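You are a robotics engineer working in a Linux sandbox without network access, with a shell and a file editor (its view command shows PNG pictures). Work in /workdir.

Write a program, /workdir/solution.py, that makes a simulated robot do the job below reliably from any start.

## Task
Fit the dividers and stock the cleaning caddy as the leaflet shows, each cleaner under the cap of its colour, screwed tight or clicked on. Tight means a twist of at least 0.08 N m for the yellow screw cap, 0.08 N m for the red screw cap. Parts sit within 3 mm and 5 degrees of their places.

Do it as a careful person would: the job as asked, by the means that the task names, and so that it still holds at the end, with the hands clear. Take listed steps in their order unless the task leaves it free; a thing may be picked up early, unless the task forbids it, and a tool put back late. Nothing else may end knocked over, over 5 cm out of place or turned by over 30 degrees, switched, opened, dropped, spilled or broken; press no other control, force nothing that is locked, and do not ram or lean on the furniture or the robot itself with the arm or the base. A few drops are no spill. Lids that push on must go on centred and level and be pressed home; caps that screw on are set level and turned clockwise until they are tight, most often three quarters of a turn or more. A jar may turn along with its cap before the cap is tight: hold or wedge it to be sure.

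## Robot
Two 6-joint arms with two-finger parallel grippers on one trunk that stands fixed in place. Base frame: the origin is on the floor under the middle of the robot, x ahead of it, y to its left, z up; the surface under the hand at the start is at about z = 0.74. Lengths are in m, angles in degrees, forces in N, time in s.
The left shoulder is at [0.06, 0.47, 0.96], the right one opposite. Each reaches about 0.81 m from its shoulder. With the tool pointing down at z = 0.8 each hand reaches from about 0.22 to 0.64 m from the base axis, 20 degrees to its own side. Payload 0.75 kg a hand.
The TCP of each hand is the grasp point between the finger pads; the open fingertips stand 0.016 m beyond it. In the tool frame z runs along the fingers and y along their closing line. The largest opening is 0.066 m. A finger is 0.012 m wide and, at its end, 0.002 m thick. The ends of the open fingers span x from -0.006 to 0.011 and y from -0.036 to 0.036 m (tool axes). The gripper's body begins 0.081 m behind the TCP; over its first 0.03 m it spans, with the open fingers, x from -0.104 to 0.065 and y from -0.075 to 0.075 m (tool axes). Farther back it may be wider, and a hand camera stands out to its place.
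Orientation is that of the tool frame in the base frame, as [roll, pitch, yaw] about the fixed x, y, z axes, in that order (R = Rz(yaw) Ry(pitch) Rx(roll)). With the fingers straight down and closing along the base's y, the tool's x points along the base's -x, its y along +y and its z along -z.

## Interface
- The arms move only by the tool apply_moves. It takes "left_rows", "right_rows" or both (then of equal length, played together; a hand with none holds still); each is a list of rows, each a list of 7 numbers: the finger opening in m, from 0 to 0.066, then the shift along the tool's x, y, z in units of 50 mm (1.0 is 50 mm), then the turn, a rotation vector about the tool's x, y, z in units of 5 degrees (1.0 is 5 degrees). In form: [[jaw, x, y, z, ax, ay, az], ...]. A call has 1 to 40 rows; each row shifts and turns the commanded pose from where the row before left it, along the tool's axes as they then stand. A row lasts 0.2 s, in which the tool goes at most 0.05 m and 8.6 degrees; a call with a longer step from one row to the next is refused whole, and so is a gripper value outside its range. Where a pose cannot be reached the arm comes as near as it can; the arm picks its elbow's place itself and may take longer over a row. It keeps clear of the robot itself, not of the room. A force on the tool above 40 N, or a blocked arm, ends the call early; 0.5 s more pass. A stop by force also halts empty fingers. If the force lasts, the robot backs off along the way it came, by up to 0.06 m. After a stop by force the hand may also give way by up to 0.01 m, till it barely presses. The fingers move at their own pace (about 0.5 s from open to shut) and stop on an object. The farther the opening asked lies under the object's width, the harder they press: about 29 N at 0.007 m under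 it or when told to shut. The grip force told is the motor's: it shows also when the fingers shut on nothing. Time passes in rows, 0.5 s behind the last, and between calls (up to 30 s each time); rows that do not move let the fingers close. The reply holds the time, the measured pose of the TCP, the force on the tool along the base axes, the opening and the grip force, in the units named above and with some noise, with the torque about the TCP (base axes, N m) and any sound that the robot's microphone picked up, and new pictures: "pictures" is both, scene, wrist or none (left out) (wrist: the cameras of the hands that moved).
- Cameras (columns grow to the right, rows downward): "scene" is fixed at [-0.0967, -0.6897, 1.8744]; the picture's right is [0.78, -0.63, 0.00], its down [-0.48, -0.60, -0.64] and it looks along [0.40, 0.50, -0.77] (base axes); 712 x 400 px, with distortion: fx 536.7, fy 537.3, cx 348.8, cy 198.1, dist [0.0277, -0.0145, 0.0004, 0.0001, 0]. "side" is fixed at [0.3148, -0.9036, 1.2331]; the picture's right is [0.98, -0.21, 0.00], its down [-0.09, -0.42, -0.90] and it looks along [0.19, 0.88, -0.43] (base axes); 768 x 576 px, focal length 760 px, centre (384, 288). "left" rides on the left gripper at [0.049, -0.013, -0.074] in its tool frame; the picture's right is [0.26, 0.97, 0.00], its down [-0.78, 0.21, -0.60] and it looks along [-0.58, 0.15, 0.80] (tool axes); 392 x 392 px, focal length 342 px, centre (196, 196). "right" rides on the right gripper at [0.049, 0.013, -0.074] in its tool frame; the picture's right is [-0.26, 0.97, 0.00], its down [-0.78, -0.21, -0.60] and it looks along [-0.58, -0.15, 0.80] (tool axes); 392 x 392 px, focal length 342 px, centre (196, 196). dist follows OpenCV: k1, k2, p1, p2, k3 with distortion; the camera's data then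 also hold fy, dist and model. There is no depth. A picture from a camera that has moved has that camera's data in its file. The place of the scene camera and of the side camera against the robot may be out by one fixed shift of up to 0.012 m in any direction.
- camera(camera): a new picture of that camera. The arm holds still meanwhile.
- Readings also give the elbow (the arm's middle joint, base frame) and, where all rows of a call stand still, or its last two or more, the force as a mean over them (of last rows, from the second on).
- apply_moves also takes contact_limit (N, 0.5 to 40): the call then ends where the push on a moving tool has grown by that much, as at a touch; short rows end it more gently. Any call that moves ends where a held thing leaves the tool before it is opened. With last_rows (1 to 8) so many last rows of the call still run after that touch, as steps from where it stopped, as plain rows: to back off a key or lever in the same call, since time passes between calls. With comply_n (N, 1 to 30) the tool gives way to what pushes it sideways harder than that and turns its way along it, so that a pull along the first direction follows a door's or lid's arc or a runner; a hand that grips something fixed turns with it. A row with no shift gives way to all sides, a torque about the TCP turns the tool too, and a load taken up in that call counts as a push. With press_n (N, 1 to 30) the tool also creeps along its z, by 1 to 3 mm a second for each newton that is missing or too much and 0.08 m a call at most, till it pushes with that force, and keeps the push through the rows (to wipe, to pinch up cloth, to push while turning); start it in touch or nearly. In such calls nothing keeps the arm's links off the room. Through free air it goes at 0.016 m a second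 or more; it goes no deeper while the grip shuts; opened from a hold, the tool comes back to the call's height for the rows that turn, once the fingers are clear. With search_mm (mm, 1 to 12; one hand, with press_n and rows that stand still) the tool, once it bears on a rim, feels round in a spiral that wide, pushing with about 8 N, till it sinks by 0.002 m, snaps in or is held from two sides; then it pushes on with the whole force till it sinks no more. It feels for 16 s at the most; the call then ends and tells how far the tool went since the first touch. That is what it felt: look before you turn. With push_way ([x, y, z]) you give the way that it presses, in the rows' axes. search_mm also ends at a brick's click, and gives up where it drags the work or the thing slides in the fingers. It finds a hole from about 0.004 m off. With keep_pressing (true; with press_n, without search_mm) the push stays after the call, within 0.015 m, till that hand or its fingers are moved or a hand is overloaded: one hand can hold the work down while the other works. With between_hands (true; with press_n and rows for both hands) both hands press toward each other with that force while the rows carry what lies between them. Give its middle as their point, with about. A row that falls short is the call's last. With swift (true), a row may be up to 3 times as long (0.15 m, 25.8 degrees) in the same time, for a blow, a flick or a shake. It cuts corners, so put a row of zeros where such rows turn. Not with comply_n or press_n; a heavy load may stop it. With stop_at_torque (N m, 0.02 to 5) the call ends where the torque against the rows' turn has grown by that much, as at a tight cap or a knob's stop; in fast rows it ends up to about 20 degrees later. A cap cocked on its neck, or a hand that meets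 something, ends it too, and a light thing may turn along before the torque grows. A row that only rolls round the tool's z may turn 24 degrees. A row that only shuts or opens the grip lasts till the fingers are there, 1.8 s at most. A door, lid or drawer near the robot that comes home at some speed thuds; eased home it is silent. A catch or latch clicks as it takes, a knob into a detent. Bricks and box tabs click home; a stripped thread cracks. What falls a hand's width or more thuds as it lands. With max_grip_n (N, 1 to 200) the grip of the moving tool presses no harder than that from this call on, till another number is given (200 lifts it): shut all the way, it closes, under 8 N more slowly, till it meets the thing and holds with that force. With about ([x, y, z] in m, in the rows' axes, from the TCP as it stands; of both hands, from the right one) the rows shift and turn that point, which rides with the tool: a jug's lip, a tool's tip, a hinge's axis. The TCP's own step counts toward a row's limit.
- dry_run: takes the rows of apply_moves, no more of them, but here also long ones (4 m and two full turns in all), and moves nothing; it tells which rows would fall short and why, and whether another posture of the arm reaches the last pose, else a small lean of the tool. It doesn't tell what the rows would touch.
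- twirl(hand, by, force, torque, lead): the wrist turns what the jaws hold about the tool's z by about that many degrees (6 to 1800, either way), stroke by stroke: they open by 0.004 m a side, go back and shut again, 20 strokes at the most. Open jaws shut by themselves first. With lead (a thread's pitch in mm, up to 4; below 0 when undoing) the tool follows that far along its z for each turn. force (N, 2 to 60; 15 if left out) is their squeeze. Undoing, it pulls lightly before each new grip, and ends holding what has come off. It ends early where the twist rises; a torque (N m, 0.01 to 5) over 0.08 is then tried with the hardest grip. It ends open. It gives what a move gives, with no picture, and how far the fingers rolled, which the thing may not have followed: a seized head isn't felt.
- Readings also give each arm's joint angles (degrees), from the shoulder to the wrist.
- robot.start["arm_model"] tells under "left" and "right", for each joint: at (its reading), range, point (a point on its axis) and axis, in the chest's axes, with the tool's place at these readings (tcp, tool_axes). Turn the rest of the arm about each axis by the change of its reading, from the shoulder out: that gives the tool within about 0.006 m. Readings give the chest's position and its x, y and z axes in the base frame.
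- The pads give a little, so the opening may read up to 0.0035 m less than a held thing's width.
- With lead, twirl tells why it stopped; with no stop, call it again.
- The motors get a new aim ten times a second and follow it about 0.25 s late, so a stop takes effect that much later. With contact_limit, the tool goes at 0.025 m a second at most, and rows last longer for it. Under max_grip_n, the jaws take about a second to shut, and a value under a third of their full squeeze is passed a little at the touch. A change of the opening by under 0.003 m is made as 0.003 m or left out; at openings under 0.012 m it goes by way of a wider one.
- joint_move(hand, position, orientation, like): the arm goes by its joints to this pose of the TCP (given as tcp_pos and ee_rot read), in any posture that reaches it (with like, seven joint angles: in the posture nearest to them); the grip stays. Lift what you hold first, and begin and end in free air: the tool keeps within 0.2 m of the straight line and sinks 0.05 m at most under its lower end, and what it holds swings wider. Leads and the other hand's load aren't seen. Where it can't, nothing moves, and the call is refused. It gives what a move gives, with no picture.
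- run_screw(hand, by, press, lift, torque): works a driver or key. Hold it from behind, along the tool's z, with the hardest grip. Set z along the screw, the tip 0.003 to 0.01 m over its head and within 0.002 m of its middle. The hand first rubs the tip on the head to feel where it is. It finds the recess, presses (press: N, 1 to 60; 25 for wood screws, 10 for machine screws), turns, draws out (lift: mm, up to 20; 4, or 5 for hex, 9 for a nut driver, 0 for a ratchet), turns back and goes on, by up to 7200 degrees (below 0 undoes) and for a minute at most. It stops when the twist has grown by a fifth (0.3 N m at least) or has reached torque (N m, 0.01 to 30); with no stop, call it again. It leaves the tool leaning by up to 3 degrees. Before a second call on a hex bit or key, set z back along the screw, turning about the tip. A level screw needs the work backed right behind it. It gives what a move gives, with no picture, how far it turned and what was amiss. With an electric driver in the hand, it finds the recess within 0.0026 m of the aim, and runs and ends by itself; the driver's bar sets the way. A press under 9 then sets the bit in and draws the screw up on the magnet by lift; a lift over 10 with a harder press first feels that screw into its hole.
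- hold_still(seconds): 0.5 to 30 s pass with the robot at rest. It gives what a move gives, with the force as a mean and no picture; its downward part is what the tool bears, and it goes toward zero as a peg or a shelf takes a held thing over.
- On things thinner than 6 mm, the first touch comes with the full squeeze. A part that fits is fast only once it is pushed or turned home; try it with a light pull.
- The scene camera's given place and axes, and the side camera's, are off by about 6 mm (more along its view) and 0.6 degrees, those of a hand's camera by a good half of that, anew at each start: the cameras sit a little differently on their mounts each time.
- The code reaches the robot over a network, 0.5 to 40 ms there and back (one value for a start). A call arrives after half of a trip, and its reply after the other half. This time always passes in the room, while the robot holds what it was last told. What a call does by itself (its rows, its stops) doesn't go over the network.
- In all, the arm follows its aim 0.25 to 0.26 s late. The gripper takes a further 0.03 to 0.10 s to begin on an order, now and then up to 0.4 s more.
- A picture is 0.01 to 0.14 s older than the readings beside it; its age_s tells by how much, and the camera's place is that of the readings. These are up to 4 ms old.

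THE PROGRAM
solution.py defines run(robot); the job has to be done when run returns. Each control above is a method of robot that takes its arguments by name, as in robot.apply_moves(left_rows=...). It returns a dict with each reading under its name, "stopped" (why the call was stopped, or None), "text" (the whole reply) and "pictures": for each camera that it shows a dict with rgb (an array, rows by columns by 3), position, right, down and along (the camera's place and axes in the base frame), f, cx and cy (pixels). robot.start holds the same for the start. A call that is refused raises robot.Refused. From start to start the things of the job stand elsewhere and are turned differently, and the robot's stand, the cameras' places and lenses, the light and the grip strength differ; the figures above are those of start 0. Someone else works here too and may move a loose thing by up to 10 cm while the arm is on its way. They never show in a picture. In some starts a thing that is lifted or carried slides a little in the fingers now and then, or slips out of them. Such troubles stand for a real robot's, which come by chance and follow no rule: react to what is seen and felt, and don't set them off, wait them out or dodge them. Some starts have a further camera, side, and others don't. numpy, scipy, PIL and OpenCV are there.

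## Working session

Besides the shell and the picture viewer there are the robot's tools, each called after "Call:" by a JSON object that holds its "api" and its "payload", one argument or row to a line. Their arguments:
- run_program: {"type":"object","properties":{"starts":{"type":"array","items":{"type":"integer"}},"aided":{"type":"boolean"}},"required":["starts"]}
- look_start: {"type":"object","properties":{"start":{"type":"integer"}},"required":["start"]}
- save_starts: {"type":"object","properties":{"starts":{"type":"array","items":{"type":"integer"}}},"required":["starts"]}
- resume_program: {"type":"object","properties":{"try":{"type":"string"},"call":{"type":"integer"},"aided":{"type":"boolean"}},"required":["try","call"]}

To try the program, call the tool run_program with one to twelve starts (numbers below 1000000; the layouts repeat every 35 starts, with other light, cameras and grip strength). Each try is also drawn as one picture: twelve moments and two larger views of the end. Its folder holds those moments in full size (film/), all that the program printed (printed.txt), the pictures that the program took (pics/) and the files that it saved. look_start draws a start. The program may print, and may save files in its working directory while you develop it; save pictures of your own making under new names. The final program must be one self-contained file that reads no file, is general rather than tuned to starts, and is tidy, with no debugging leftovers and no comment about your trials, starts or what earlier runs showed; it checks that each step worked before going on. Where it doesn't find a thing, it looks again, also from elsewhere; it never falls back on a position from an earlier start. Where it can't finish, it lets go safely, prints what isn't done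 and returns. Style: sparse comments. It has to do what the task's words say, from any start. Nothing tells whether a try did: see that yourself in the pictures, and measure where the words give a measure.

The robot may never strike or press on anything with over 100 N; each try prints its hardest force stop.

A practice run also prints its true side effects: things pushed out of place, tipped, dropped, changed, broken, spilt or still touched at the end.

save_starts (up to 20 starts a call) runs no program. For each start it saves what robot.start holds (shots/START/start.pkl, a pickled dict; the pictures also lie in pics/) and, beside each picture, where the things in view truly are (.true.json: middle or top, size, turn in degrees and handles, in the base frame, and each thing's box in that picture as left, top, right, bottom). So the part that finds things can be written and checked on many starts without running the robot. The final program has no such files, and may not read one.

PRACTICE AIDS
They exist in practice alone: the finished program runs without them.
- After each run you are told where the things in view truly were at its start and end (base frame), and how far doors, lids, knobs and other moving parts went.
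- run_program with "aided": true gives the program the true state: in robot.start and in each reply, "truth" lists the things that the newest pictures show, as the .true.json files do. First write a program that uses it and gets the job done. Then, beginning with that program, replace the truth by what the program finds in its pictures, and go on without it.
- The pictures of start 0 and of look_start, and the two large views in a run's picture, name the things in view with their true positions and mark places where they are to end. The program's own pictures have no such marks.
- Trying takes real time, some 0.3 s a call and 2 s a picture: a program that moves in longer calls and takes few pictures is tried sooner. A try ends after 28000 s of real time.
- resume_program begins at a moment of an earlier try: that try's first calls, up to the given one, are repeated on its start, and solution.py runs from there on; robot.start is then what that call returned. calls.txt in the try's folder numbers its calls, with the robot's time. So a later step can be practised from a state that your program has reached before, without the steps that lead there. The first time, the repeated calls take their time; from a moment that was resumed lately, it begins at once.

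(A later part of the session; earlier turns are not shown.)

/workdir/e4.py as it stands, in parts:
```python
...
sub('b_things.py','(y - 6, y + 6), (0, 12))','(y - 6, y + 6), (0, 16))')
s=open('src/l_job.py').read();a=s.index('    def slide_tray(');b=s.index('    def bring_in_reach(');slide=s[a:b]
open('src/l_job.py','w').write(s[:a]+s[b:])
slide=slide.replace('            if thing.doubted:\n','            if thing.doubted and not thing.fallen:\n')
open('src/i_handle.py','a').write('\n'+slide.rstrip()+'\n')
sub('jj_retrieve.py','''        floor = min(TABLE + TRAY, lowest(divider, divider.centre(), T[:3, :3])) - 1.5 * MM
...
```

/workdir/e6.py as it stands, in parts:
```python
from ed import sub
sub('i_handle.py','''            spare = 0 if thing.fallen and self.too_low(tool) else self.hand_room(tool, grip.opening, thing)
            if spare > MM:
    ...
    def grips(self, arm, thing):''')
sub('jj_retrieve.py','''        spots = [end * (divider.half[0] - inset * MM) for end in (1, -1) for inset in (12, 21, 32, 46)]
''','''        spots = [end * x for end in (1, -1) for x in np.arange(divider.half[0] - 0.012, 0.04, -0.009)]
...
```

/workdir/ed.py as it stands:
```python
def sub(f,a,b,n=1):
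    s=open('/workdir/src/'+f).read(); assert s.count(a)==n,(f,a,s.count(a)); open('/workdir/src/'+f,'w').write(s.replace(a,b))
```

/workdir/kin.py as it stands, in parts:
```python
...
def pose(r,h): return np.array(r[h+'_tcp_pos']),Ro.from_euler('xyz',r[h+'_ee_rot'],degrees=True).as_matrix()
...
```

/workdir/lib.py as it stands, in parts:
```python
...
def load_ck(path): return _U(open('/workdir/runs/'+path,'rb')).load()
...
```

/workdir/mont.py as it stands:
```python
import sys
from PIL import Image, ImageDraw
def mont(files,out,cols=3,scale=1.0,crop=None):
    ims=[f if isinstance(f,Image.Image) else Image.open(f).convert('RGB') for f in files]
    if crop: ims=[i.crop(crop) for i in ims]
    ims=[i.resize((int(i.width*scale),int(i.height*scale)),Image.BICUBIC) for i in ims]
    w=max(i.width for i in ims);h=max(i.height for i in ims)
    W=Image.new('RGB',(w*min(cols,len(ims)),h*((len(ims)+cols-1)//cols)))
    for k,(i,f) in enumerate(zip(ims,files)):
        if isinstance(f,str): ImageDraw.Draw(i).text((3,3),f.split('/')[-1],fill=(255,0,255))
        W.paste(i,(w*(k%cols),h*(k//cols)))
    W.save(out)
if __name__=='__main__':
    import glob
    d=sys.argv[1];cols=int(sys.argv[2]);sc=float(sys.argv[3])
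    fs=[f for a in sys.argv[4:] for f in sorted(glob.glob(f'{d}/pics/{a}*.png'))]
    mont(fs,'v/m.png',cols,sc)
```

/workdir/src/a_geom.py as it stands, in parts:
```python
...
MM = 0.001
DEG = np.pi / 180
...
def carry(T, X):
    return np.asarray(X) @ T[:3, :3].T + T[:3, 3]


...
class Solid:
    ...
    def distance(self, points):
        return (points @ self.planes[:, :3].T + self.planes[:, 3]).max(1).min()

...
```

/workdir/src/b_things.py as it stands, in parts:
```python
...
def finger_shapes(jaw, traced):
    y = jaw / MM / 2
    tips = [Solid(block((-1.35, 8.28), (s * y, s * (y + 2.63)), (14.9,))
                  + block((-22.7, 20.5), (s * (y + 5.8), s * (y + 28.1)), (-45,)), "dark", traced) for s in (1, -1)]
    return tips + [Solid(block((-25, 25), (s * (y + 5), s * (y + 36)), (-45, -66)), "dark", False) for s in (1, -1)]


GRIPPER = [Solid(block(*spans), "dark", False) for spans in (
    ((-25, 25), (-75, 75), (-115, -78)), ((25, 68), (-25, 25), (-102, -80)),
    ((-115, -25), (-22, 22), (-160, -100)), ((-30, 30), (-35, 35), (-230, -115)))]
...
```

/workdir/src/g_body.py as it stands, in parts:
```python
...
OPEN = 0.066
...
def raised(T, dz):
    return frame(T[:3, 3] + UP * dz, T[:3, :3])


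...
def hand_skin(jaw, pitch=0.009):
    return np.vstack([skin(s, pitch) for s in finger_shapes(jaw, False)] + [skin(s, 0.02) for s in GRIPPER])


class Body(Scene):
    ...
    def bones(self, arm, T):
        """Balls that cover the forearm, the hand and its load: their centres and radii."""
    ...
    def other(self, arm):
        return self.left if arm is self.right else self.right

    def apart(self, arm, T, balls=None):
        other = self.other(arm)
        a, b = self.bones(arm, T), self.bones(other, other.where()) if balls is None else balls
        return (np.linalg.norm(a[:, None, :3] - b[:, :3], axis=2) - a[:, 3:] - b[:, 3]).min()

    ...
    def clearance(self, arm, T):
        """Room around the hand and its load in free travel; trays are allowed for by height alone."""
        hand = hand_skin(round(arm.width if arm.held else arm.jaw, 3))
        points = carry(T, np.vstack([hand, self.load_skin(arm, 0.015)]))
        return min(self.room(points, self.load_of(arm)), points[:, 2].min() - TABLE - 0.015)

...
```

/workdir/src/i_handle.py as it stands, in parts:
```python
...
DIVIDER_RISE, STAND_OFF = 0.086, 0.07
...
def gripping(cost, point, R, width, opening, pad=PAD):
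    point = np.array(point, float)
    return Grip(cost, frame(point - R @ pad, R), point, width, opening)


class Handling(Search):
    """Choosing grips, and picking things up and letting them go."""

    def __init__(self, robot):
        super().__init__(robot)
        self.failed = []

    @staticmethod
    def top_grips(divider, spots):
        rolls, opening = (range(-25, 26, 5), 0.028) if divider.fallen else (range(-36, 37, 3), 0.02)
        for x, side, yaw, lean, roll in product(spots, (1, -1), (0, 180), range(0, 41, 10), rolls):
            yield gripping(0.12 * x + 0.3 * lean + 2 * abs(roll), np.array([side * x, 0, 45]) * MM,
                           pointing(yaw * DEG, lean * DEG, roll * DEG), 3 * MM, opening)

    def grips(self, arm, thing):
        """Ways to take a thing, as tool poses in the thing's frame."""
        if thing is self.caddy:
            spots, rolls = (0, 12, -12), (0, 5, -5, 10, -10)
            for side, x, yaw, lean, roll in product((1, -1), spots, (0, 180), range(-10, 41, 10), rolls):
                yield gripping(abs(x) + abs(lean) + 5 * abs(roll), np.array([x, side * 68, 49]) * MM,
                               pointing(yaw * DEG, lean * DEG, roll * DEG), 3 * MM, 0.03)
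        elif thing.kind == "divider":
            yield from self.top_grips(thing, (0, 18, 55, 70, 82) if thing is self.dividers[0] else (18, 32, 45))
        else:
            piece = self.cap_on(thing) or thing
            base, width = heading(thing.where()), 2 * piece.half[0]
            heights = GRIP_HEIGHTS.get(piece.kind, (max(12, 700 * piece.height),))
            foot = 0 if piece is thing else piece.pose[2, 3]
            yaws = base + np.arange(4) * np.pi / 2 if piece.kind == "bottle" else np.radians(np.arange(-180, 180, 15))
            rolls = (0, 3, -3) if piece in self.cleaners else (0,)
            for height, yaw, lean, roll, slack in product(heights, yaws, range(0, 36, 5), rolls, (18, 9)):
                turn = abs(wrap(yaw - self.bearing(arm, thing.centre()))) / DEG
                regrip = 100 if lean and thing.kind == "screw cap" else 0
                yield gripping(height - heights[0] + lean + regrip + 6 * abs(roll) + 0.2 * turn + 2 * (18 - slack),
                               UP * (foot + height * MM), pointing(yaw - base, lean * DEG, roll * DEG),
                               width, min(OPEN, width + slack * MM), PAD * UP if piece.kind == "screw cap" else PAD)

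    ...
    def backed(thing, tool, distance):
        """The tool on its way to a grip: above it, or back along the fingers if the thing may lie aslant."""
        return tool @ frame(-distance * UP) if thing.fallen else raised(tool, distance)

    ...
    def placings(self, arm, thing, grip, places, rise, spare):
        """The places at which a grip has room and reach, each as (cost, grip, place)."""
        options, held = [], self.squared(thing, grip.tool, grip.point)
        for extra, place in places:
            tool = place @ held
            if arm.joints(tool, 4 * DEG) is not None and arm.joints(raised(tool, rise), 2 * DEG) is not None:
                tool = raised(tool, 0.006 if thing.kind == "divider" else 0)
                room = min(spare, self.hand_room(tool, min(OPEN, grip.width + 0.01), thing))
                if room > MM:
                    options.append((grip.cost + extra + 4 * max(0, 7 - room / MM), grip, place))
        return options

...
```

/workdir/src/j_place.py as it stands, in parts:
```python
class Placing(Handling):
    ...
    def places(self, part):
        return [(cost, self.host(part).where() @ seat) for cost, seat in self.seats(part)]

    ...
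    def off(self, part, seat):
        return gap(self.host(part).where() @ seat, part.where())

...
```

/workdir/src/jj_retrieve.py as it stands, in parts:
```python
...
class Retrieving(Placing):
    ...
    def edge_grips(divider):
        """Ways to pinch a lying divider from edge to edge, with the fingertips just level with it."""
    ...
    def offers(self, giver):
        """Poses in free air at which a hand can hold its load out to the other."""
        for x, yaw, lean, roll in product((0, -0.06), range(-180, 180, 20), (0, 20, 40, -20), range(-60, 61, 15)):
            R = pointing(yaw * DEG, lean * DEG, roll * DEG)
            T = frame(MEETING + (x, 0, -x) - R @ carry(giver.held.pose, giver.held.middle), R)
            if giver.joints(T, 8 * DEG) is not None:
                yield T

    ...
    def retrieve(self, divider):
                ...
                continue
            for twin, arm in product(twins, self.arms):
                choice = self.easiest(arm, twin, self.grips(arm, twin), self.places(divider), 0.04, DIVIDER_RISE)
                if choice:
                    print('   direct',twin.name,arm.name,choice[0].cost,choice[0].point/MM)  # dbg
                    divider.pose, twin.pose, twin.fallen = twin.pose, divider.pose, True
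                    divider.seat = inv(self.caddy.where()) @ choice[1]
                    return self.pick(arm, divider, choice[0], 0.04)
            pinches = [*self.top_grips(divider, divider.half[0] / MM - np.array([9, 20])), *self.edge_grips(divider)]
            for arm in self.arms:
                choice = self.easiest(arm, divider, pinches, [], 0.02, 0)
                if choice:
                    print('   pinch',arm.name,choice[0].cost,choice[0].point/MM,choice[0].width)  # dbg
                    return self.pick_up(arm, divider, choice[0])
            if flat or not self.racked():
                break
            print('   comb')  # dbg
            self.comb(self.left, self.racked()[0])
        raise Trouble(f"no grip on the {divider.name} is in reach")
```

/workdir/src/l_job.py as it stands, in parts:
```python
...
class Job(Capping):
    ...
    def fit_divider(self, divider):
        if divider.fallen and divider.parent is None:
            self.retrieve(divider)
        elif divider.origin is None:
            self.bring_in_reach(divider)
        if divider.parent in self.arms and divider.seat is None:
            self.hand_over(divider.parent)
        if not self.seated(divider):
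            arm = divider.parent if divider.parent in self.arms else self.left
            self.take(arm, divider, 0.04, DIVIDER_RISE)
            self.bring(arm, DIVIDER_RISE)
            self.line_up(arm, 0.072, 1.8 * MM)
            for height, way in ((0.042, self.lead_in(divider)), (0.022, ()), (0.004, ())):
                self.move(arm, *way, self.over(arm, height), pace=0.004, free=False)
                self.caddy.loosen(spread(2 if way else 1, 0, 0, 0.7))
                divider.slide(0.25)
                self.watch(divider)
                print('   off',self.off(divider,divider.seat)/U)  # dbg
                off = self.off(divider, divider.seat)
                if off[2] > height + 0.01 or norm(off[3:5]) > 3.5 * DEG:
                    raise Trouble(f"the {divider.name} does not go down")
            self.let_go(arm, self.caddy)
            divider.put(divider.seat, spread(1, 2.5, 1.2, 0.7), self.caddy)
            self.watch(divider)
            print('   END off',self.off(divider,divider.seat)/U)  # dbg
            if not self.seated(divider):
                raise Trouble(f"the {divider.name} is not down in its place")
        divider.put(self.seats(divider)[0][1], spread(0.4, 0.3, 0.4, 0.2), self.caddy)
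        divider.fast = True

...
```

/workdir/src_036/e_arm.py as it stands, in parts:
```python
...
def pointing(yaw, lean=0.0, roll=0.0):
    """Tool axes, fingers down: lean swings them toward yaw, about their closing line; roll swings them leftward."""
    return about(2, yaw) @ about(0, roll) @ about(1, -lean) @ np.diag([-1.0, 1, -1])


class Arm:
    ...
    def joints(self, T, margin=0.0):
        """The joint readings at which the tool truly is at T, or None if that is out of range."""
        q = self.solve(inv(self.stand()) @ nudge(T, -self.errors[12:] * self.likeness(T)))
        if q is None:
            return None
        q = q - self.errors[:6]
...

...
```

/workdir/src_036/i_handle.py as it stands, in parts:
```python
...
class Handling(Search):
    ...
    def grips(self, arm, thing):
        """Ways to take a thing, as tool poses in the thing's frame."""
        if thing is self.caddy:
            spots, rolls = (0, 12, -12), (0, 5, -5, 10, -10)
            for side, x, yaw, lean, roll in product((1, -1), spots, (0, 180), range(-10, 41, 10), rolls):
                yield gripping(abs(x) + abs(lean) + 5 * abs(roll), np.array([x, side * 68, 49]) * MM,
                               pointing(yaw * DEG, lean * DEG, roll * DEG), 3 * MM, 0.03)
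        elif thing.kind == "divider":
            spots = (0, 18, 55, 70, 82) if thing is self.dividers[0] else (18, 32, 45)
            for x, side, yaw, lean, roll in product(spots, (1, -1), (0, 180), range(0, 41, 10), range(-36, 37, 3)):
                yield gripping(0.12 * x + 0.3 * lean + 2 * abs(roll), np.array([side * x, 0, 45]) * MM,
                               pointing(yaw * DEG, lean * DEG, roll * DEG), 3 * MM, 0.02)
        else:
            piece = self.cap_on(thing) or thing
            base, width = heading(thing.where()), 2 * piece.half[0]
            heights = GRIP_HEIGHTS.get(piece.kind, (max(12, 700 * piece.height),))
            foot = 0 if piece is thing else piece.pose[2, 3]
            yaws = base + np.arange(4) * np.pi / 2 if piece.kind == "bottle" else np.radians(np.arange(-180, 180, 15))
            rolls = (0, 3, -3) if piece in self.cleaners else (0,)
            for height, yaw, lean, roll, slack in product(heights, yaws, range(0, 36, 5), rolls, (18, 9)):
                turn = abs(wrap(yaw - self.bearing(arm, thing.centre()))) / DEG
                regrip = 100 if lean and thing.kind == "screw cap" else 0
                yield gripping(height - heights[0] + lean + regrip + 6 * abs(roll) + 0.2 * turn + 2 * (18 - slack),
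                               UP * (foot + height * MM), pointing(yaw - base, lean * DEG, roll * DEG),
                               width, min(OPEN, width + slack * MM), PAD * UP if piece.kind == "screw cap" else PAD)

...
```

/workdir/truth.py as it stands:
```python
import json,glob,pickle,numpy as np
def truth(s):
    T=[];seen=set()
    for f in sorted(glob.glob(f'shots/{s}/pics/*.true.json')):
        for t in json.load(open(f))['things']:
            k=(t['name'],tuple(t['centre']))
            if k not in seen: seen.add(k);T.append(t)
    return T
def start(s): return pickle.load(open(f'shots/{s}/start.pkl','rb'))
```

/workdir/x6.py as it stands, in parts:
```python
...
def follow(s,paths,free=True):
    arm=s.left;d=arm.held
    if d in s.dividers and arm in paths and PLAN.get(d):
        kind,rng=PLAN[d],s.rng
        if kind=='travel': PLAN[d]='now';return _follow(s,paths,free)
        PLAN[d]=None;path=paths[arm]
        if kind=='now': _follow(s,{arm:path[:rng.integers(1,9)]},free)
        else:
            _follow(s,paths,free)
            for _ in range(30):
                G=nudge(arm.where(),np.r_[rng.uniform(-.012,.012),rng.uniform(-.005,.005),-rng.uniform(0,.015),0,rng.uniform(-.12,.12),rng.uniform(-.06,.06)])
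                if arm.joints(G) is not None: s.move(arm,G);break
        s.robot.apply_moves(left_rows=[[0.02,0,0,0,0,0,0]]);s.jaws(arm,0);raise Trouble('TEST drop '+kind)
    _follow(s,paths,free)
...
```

```bash
cd /workdir; cat > t56.py <<'E'
from lib import *
import collections
n,job=load_ck(sys.argv[1]);giver=[a for a in job.arms if a.held][0];self=job
divider, taker, grips = giver.held, self.other(giver), []
print(divider.pose.round(3))
for grip in self.grips(taker, divider):
    if abs(grip.tool[2,1])>DEG: continue
    points = carry(divider.pose @ grip.tool, hand_skin(grip.opening))
    d=min(solid.distance(points) for solid in finger_shapes(OPEN, False) + GRIPPER)
    if d>0.02:
        p=self.placings(taker, divider, grip, self.places(divider), DIVIDER_RISE, 0.01);grips+=p[:1]
        print(grip.point/MM,grip.tool[:3,2],grip.tool[0,0].round(1),round(d/MM),len(p))
C=collections.Counter();O=list(self.offers(giver));print(len(O));best=[]
for T in O:
  for _,grip,place in grips:
    tool = T @ divider.pose @ grip.tool;hover = self.backed(divider, tool, STAND_OFF)
    if not all(taker.joints(P, 8 * DEG) is not None for P in (tool, hover)): C['reach']+=1;continue
    best.append((round(self.apart(taker, hover, self.bones(giver, T))/MM),round(min(self.clearance(giver, T), self.clearance(taker, tool))/MM),grip.point[0]))
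print(C,sorted(best)[-5:])
E
python3 t56.py 043_start4005/ck_095.pkl
```

```text
[[  1.00   0.01  -0.01  -0.09]
 [  0.01  -1.00   0.01   0.00]
 [ -0.01  -0.01  -1.00   0.04]
 [  0.00   0.00   0.00   1.00]]
[-70.00   0.00  45.00] [  0.64   0.00  -0.77] -0.8 25 1
[-82.00   0.00  45.00] [  0.64   0.00  -0.77] -0.8 37 0
394
Counter({'reach': 252}) [(32, 40, np.float64(-0.07)), (32, 40, np.float64(-0.07)), (32, 40, np.float64(-0.07)), (32, 40, np.float64(-0.07)), (32, 40, np.float64(-0.07))]
```

```bash
cd /workdir; cat > e7.py <<'E'
from ed import sub
s=open('src/i_handle.py').read();a=s.index('    @staticmethod\n    def top_grips');b=s.index('    def grips(self')
open('src/i_handle.py','w').write(s[:a]+s[b:])
sub('i_handle.py','''            yield from self.top_grips(thing, (0, 18, 55, 70, 82) if thing is self.dividers[0] else (18, 32, 45))
''','''            spots = (0, 18, 55, 70, 82) if thing is self.dividers[0] else (18, 32, 45)
            rolls, opening, corner = range(-36, 37, 3), 0.02, thing.half[0] / MM - 9
            if thing.fallen:
                spots, rolls, opening = (*spots, corner), range(-25, 26, 5), 0.028
            for x, side, yaw, lean, roll in product(spots, (1, -1), (0, 180), range(0, 41, 10), rolls):
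                yield gripping(0.12 * x + 25 * (x == corner) + 0.3 * lean + 2 * abs(roll), (side * x * MM, 0, 0.045),
                               pointing(yaw * DEG, lean * DEG, roll * DEG), 3 * MM, opening)
''')
sub('i_handle.py','raised(tool, 0.006 if thing.kind == "divider" else 0)','raised(tool, 0.022 if thing.fallen else 0.006 if thing.kind == "divider" else 0)')
sub('jj_retrieve.py','''            pinches = [*self.top_grips(divider, divider.half[0] / MM - np.array([9, 20])), *self.edge_grips(divider)]
''','')
sub('jj_retrieve.py','pinches, [], 0.02','self.edge_grips(divider), [], 0.02')
sub('l_job.py','if off[2] > height + 0.01 or norm','if off[2] > max(height, 0.022) + 0.01 or norm')
E
python3 e7.py; sed -i 's/left_rows=\[\[0.02,0,0,0,0,0,0\]\])/left_rows=[[0.045,0,0,0,0,0,0]]*3)/; s/if d in s.dividers and arm in paths and PLAN.get(d):/if d in s.dividers and arm in paths and PLAN.get(d) and arm.width<0.01:/; s/-rng.uniform(0,.015),0/rng.uniform(-.008,.005),0/; s/rng.uniform(-.012,.012),rng.uniform(-.005/rng.uniform(-.016,.008),rng.uniform(-.005/' x6.py; python3 build.py devrun.py x6.py
```

```text
2580 lines
```

Call:
{"api": "run_program", "payload": {
  "starts": [4005,4008,4009,4011,4012],
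  "aided": true
}}

```text
start 4005: the program ran to its end; ended at 310 s after 233 calls; force stops 0; side effects: none; picture: runs/044_start4005/film.png
truly, at the start (base frame, m): cleaning caddy middle [0.454, -0.174, 0.771], turned -19.0 degrees; long divider middle [0.668, 0.12, 0.772], turned -90.0 degrees; short divider middle [0.628, 0.12, 0.772], turned -90.0 degrees; short divider middle [0.588, 0.12, 0.772], turned -90.0 degrees; yellow bottle middle [0.492, -0.505, 0.8], turned -90.0 degrees; blue can middle [0.492, -0.345, 0.807], turned -90.0 degrees; orange can middle [0.588, -0.425, 0.807], turned -90.0 degrees; green shaker middle [0.588, -0.505, 0.792], turned -90.0 degrees; purple shaker middle [0.588, -0.345, 0.792], turned -90.0 degrees; red bottle middle [0.492, -0.425, 0.8], turned -90.0 degrees; yellow screw cap middle [0.457, 0.134, 0.753], turned 105.0 degrees; blue spray cap middle [0.526, 0.042, 0.76], turned -90.0 degrees; orange spray cap middle [0.464, 0.278, 0.756], turned 134.0 degrees; green shaker lid middle [0.526, 0.12, 0.751], turned -90.0 degrees; purple shaker lid middle [0.448, 0.042, 0.751], turned -90.0 degrees; red screw cap middle [0.526, 0.198, 0.753], turned -90.0 degrees
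truly, at the end (base frame, m): cleaning caddy middle [0.29, 0.031, 0.771], turned -90.0 degrees; long divider middle [0.684, 0.153, 0.751], turned -89.0 degrees; short divider middle [0.6, 0.128, 0.772], turned -86.0 degrees; short divider middle [0.56, 0.125, 0.772], turned -86.0 degrees; yellow bottle middle [0.492, -0.505, 0.8], turned -90.0 degrees; blue can middle [0.492, -0.345, 0.807], turned -90.0 degrees; orange can middle [0.588, -0.425, 0.807], turned -90.0 degrees; green shaker middle [0.588, -0.505, 0.792], turned -90.0 degrees; purple shaker middle [0.588, -0.345, 0.792], turned -90.0 degrees; red bottle middle [0.492, -0.425, 0.8], turned -90.0 degrees; yellow screw cap middle [0.43, 0.131, 0.753], turned 109.0 degrees; blue spray cap middle [0.505, 0.043, 0.76], turned -86.0 degrees; orange spray cap middle [0.464, 0.278, 0.756], turned 134.0 degrees; green shaker lid middle [0.5, 0.121, 0.751], turned -86.0 degrees; purple shaker lid middle [0.427, 0.038, 0.751], turned -86.0 degrees; red screw cap middle [0.495, 0.199, 0.753], turned -86.0 degrees
=== long divider False call 220
trouble: TEST drop lift
trouble: no grip on the long divider is in reach
trouble: no grip on the long divider is in reach
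trouble: no grip on the long divider is in reach
trouble: no grip on the long divider is in reach
trouble: no grip on the long divider is in reach
trouble: no grip on the long divider is in reach
trouble: no grip on the long divider is in reach
trouble: no grip on the long divider is in reach

start 4008: the program ran to its end; ended at 455 s after 311 calls; force stops 0; side effects: none; picture: runs/044_start4008/film.png
truly, at the start (base frame, m): cleaning caddy middle [0.446, -0.108, 0.771], turned 85.0 degrees; long divider middle [0.668, 0.17, 0.772], turned -90.0 degrees; short divider middle [0.628, 0.17, 0.772], turned -90.0 degrees; short divider middle [0.588, 0.17, 0.772], turned -90.0 degrees; yellow bottle middle [0.492, -0.455, 0.8], turned -90.0 degrees; blue can middle [0.492, -0.295, 0.807], turned -90.0 degrees; orange can middle [0.588, -0.375, 0.807], turned -90.0 degrees; green shaker middle [0.588, -0.455, 0.792], turned -90.0 degrees; purple shaker middle [0.588, -0.295, 0.792], turned -90.0 degrees; red bottle middle [0.492, -0.375, 0.8], turned -90.0 degrees; yellow screw cap middle [0.462, 0.159, 0.753], turned -101.0 degrees; blue spray cap middle [0.526, 0.092, 0.76], turned -90.0 degrees; orange spray cap middle [0.397, 0.338, 0.756], turned -41.0 degrees; green shaker lid middle [0.526, 0.17, 0.751], turned -90.0 degrees; purple shaker lid middle [0.448, 0.092, 0.751], turned -90.0 degrees; red screw cap middle [0.526, 0.248, 0.753], turned -90.0 degrees
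truly, at the end (base frame, m): cleaning caddy middle [0.286, 0.032, 0.771], turned -91.0 degrees; long divider middle [0.286, 0.032, 0.772], turned 89.0 degrees; short divider middle [0.285, -0.003, 0.772], turned 178.0 degrees; short divider middle [0.287, 0.066, 0.772], turned -1.0 degrees; yellow bottle middle [0.492, -0.455, 0.8], turned -90.0 degrees; blue can middle [0.492, -0.295, 0.807], turned -90.0 degrees; orange can middle [0.588, -0.375, 0.807], turned -90.0 degrees; green shaker middle [0.588, -0.455, 0.792], turned -90.0 degrees; purple shaker middle [0.588, -0.295, 0.792], turned -90.0 degrees; red bottle middle [0.492, -0.375, 0.8], turned -90.0 degrees; yellow screw cap middle [0.455, 0.158, 0.753], turned -99.0 degrees; blue spray cap middle [0.517, 0.092, 0.76], turned -89.0 degrees; orange spray cap middle [0.397, 0.338, 0.756], turned -41.0 degrees; green shaker lid middle [0.517, 0.17, 0.751], turned -89.0 degrees; purple shaker lid middle [0.441, 0.091, 0.751], turned -89.0 degrees; red screw cap middle [0.513, 0.256, 0.753], turned -98.0 degrees
=== long divider True call 122
=== short divider 1 True call 196
=== short divider 2 True call 306
trouble: the caddy is not where it was
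trouble: TEST drop lift
direct long divider left 9.84 [ 82.00   0.00  45.00]
trouble: the long divider is not down in its place
trouble: TEST drop lift
comb
direct short divider 1 left 25.4 [-45.00   0.00  45.00]
trouble: TEST drop lift
pinch left 23.900053755093253 [-44.40   0.00  27.95] 0.055849244560186
meeting 45.0 41.568909996928284 [ 56.40   0.00  45.00] [ 56.11  18.71 
trouble: the short divider 2 does not go down

start 4009: the program ran to its end; ended at 311 s after 219 calls; force stops 0; side effects: none; picture: runs/044_start4009/film.png
truly, at the start (base frame, m): cleaning caddy middle [0.442, -0.112, 0.771], turned 17.0 degrees; long divider middle [0.668, 0.17, 0.772], turned -90.0 degrees; short divider middle [0.628, 0.17, 0.772], turned -90.0 degrees; short divider middle [0.588, 0.17, 0.772], turned -90.0 degrees; yellow bottle middle [0.492, -0.455, 0.8], turned -90.0 degrees; blue can middle [0.492, -0.295, 0.807], turned -90.0 degrees; orange can middle [0.588, -0.375, 0.807], turned -90.0 degrees; green shaker middle [0.588, -0.455, 0.792], turned -90.0 degrees; purple shaker middle [0.588, -0.295, 0.792], turned -90.0 degrees; red bottle middle [0.492, -0.375, 0.8], turned -90.0 degrees; yellow screw cap middle [0.465, 0.327, 0.749], turned 145.0 degrees; blue spray cap middle [0.526, 0.092, 0.76], turned -90.0 degrees; orange spray cap middle [0.445, 0.176, 0.76], turned -159.0 degrees; green shaker lid middle [0.526, 0.17, 0.751], turned -90.0 degrees; purple shaker lid middle [0.448, 0.092, 0.751], turned -90.0 degrees; red screw cap middle [0.526, 0.248, 0.753], turned -90.0 degrees
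truly, at the end (base frame, m): cleaning caddy middle [0.304, 0.033, 0.771], turned -90.0 degrees; long divider middle [0.304, 0.033, 0.772], turned -90.0 degrees; short divider middle [0.305, 0.067, 0.772], turned 180.0 degrees; short divider middle [0.304, -0.001, 0.772], turned 180.0 degrees; yellow bottle middle [0.492, -0.455, 0.8], turned -90.0 degrees; blue can middle [0.492, -0.295, 0.807], turned -90.0 degrees; orange can middle [0.588, -0.375, 0.807], turned -90.0 degrees; green shaker middle [0.588, -0.455, 0.792], turned -90.0 degrees; purple shaker middle [0.588, -0.295, 0.792], turned -90.0 degrees; red bottle middle [0.492, -0.375, 0.8], turned -90.0 degrees; yellow screw cap middle [0.465, 0.327, 0.749], turned 145.0 degrees; blue spray cap middle [0.503, 0.084, 0.76], turned -87.0 degrees; orange spray cap middle [0.442, 0.174, 0.76], turned -159.0 degrees; green shaker lid middle [0.494, 0.165, 0.751], turned -100.0 degrees; purple shaker lid middle [0.446, 0.09, 0.751], turned -90.0 degrees; red screw cap middle [0.522, 0.246, 0.753], turned -90.0 degrees
=== long divider True call 92
=== short divider 1 True call 152
=== short divider 2 True call 214
trouble: TEST drop lift
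direct long divider left 22.84 [ 82.00   0.00  45.00]
trouble: TEST drop now
direct short divider 2 left 3.84 [ 32.00   0.00  45.00]
pinch left 51.36185057375124 [ 44.40   0.00  27.95] 0.0545556615636133
meeting 45.0 34.38564546770589 [-45.00   0.00  45.00] [ 47.73  28.56

start 4011: the program ran to its end; ended at 574 s after 408 calls; force stops 1, the hardest at 40 N; side effects: none; picture: runs/044_start4011/film.png
truly, at the start (base frame, m): cleaning caddy middle [0.484, -0.049, 0.771], turned 175.0 degrees; long divider middle [0.668, 0.17, 0.772], turned -90.0 degrees; short divider middle [0.628, 0.17, 0.772], turned -90.0 degrees; short divider middle [0.588, 0.17, 0.772], turned -90.0 degrees; yellow bottle middle [0.482, -0.449, 0.8], turned -91.0 degrees; blue can middle [0.485, -0.289, 0.807], turned -91.0 degrees; orange can middle [0.58, -0.371, 0.807], turned -91.0 degrees; green shaker middle [0.578, -0.451, 0.792], turned -91.0 degrees; purple shaker middle [0.581, -0.291, 0.792], turned -91.0 degrees; red bottle middle [0.484, -0.369, 0.8], turned -91.0 degrees; yellow screw cap middle [0.439, 0.338, 0.749], turned -34.0 degrees; blue spray cap middle [0.526, 0.092, 0.76], turned -90.0 degrees; orange spray cap middle [0.461, 0.258, 0.76], turned 14.0 degrees; green shaker lid middle [0.526, 0.17, 0.751], turned -90.0 degrees; purple shaker lid middle [0.448, 0.092, 0.751], turned -90.0 degrees; red screw cap middle [0.526, 0.248, 0.753], turned -90.0 degrees
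truly, at the end (base frame, m): cleaning caddy middle [0.266, 0.035, 0.771], turned -80.0 degrees; long divider middle [0.267, 0.035, 0.772], turned 100.0 degrees; short divider middle [0.272, 0.001, 0.772], turned -170.0 degrees; short divider middle [0.527, 0.181, 0.761], turned -86.0 degrees; yellow bottle middle [0.482, -0.449, 0.8], turned -91.0 degrees; blue can middle [0.485, -0.289, 0.807], turned -91.0 degrees; orange can middle [0.58, -0.371, 0.807], turned -91.0 degrees; green shaker middle [0.578, -0.451, 0.792], turned -91.0 degrees; purple shaker middle [0.581, -0.291, 0.792], turned -91.0 degrees; red bottle middle [0.484, -0.369, 0.8], turned -91.0 degrees; yellow screw cap middle [0.439, 0.338, 0.749], turned -34.0 degrees; blue spray cap middle [0.463, 0.112, 0.76], turned -88.0 degrees; orange spray cap middle [0.397, 0.274, 0.76], turned 21.0 degrees; green shaker lid middle [0.455, 0.198, 0.751], turned -90.0 degrees; purple shaker lid middle [0.39, 0.109, 0.751], turned -87.0 degrees; red screw cap middle [0.458, 0.266, 0.753], turned -86.0 degrees
=== long divider True call 137
=== short divider 1 True call 199
=== short divider 2 False call 395
trouble: TEST drop lift
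slide 0.03096870925366163
pinch left 27.152070441389526 [ 70.80   0.00  27.95] 0.055899352928712
meeting 45.0 43.455795929969504 [  0.00   0.00  45.00] [ 42.87  42.04 
trouble: TEST drop now
direct short divider 1 left 2.16 [ 18.00   0.00  45.00]
trouble: TEST drop lift
pinch left 15.178144236909388 [-44.40   0.00  27.95] 0.055871652361357
trouble: stopped on the way: stopped in row 7 (left hand): the force o
trouble: the short divider 2 has slipped
pinch left 26.716888949512665 [ 44.40   0.00  27.95] 0.055374977812625
trouble: the fingers do not come down around the short divider 2
pinch left 41.01511359830204 [ 44.40   0.00  27.95] 0.0533620003662545
trouble: the fingers do not come down around the short divider 2
pinch left 82.30238063862545 [ 44.40   0.00  27.95] 0.0529820062966656
trouble: the fingers do not come down around the short divider 2
pinch left 83.3184817739747 [ 44.40   0.00  27.95] 0.05300119105240874
trouble: the fingers do not come down around the short divider 2
pinch left 113.49039955933824 [ 44.40   0.00  27.95] 0.052962746420642
trouble: the fingers do not come down around the short divider 2
pinch left 113.89965807619456 [ 44.40   0.00  27.95] 0.052980047068333
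trouble: the fingers do not come down around the short divider 2

start 4012: the program ran to its end; ended at 353 s after 264 calls; force stops 0; side effects: none; picture: runs/044_start4012/film.png
truly, at the start (base frame, m): cleaning caddy middle [0.559, -0.096, 0.771], turned 4.0 degrees; long divider middle [0.668, 0.17, 0.772], turned -90.0 degrees; short divider middle [0.628, 0.17, 0.772], turned -90.0 degrees; short divider middle [0.588, 0.17, 0.772], turned -90.0 degrees; yellow bottle middle [0.492, -0.455, 0.8], turned -90.0 degrees; blue can middle [0.492, -0.295, 0.807], turned -90.0 degrees; orange can middle [0.588, -0.375, 0.807], turned -90.0 degrees; green shaker middle [0.588, -0.455, 0.792], turned -90.0 degrees; purple shaker middle [0.588, -0.295, 0.792], turned -90.0 degrees; red bottle middle [0.492, -0.375, 0.8], turned -90.0 degrees; yellow screw cap middle [0.448, 0.17, 0.753], turned -90.0 degrees; blue spray cap middle [0.526, 0.092, 0.76], turned -90.0 degrees; orange spray cap middle [0.442, 0.234, 0.76], turned -95.0 degrees; green shaker lid middle [0.526, 0.17, 0.751], turned -90.0 degrees; purple shaker lid middle [0.448, 0.092, 0.751], turned -90.0 degrees; red screw cap middle [0.526, 0.248, 0.753], turned -90.0 degrees
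truly, at the end (base frame, m): cleaning caddy middle [0.298, 0.027, 0.771], turned -90.0 degrees; long divider middle [0.298, 0.027, 0.772], turned -90.0 degrees; short divider middle [0.297, -0.007, 0.772], turned 180.0 degrees; short divider middle [0.299, 0.062, 0.772], turned 180.0 degrees; yellow bottle middle [0.492, -0.455, 0.8], turned -90.0 degrees; blue can middle [0.492, -0.295, 0.807], turned -90.0 degrees; orange can middle [0.588, -0.375, 0.807], turned -90.0 degrees; green shaker middle [0.588, -0.455, 0.792], turned -90.0 degrees; purple shaker middle [0.588, -0.295, 0.792], turned -90.0 degrees; red bottle middle [0.492, -0.375, 0.8], turned -90.0 degrees; yellow screw cap middle [0.446, 0.167, 0.753], turned -87.0 degrees; blue spray cap middle [0.504, 0.081, 0.76], turned -84.0 degrees; orange spray cap middle [0.439, 0.229, 0.76], turned -93.0 degrees; green shaker lid middle [0.514, 0.166, 0.751], turned -88.0 degrees; purple shaker lid middle [0.447, 0.088, 0.751], turned -88.0 degrees; red screw cap middle [0.518, 0.25, 0.753], turned -91.0 degrees
=== long divider True call 110
=== short divider 1 True call 178
=== short divider 2 True call 259
trouble: TEST drop lift
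direct long divider left 28.84 [ 82.00   0.00  45.00]
trouble: TEST drop lift
trouble: the short divider 1 does not go down
trouble: TEST drop lift
pinch left 36.885652711887985 [ 44.40   0.00  27.95] 0.055853932228842
meeting 45.0 43.11148782375827 [-32.00   0.00  45.00] [ 42.98  48.65
```

```bash
cd /workdir && ls && wc -l src/*.py
```

```text
__pycache__
at.py
build.py
cal.py
calposes.pkl
cams.py
dev.py
devrun.py
dims.json
dry.py
e1.py
e2.py
e3.py
e4.py
e5.py
e6.py
e7.py
ed.py
final_033.py
final_035.py
final_036.py
g.sh
judge.py
kin.py
lib.py
lint.py
models0.py
mont.py
ov.py
p1.py
pics
pv.py
quiet.txt
rec.py
runs
s.sh
shadow.py
shots
solution.py
src
src_020
src_026
src_027
src_028
src_029
src_030
src_031
src_032
src_033
src_034
src_035
src_036
start0
t1.py
t10.py
t11.py
t12.py
t13.py
t14.py
t15.py
t16.py
t17.py
t18.py
t19.py
t2.py
t20.py
t21.py
t22.py
t23.py
t24.py
t25.py
t26.py
t27.py
t28.py
t29.py
t3.py
t30.py
t31.py
t32.py
t33.py
t34.py
t35.py
t36.py
t37.py
t38.py
t39.py
t4.py
t40.py
t41.py
t42.py
t43.py
t44.py
t5.py
t50.py
t51.py
t52.py
t53.py
t54.py
t55.py
t56.py
t6.py
t7.py
t8.py
t9.py
top.py
truth.py
v
views.py
x1.py
x2.py
x3.py
x4.py
x5.py
x6.py
x7.py
   125 src/a_geom.py
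    82 src/b_things.py
   239 src/c_pic.py
   109 src/d_belief.py
   151 src/e_arm.py
   294 src/f_scene.py
   276 src/g_body.py
   118 src/h_search.py
   239 src/i_handle.py
   142 src/j_place.py
   240 src/jj_retrieve.py
   142 src/k_caps.py
   295 src/l_job.py
  2452 total
```

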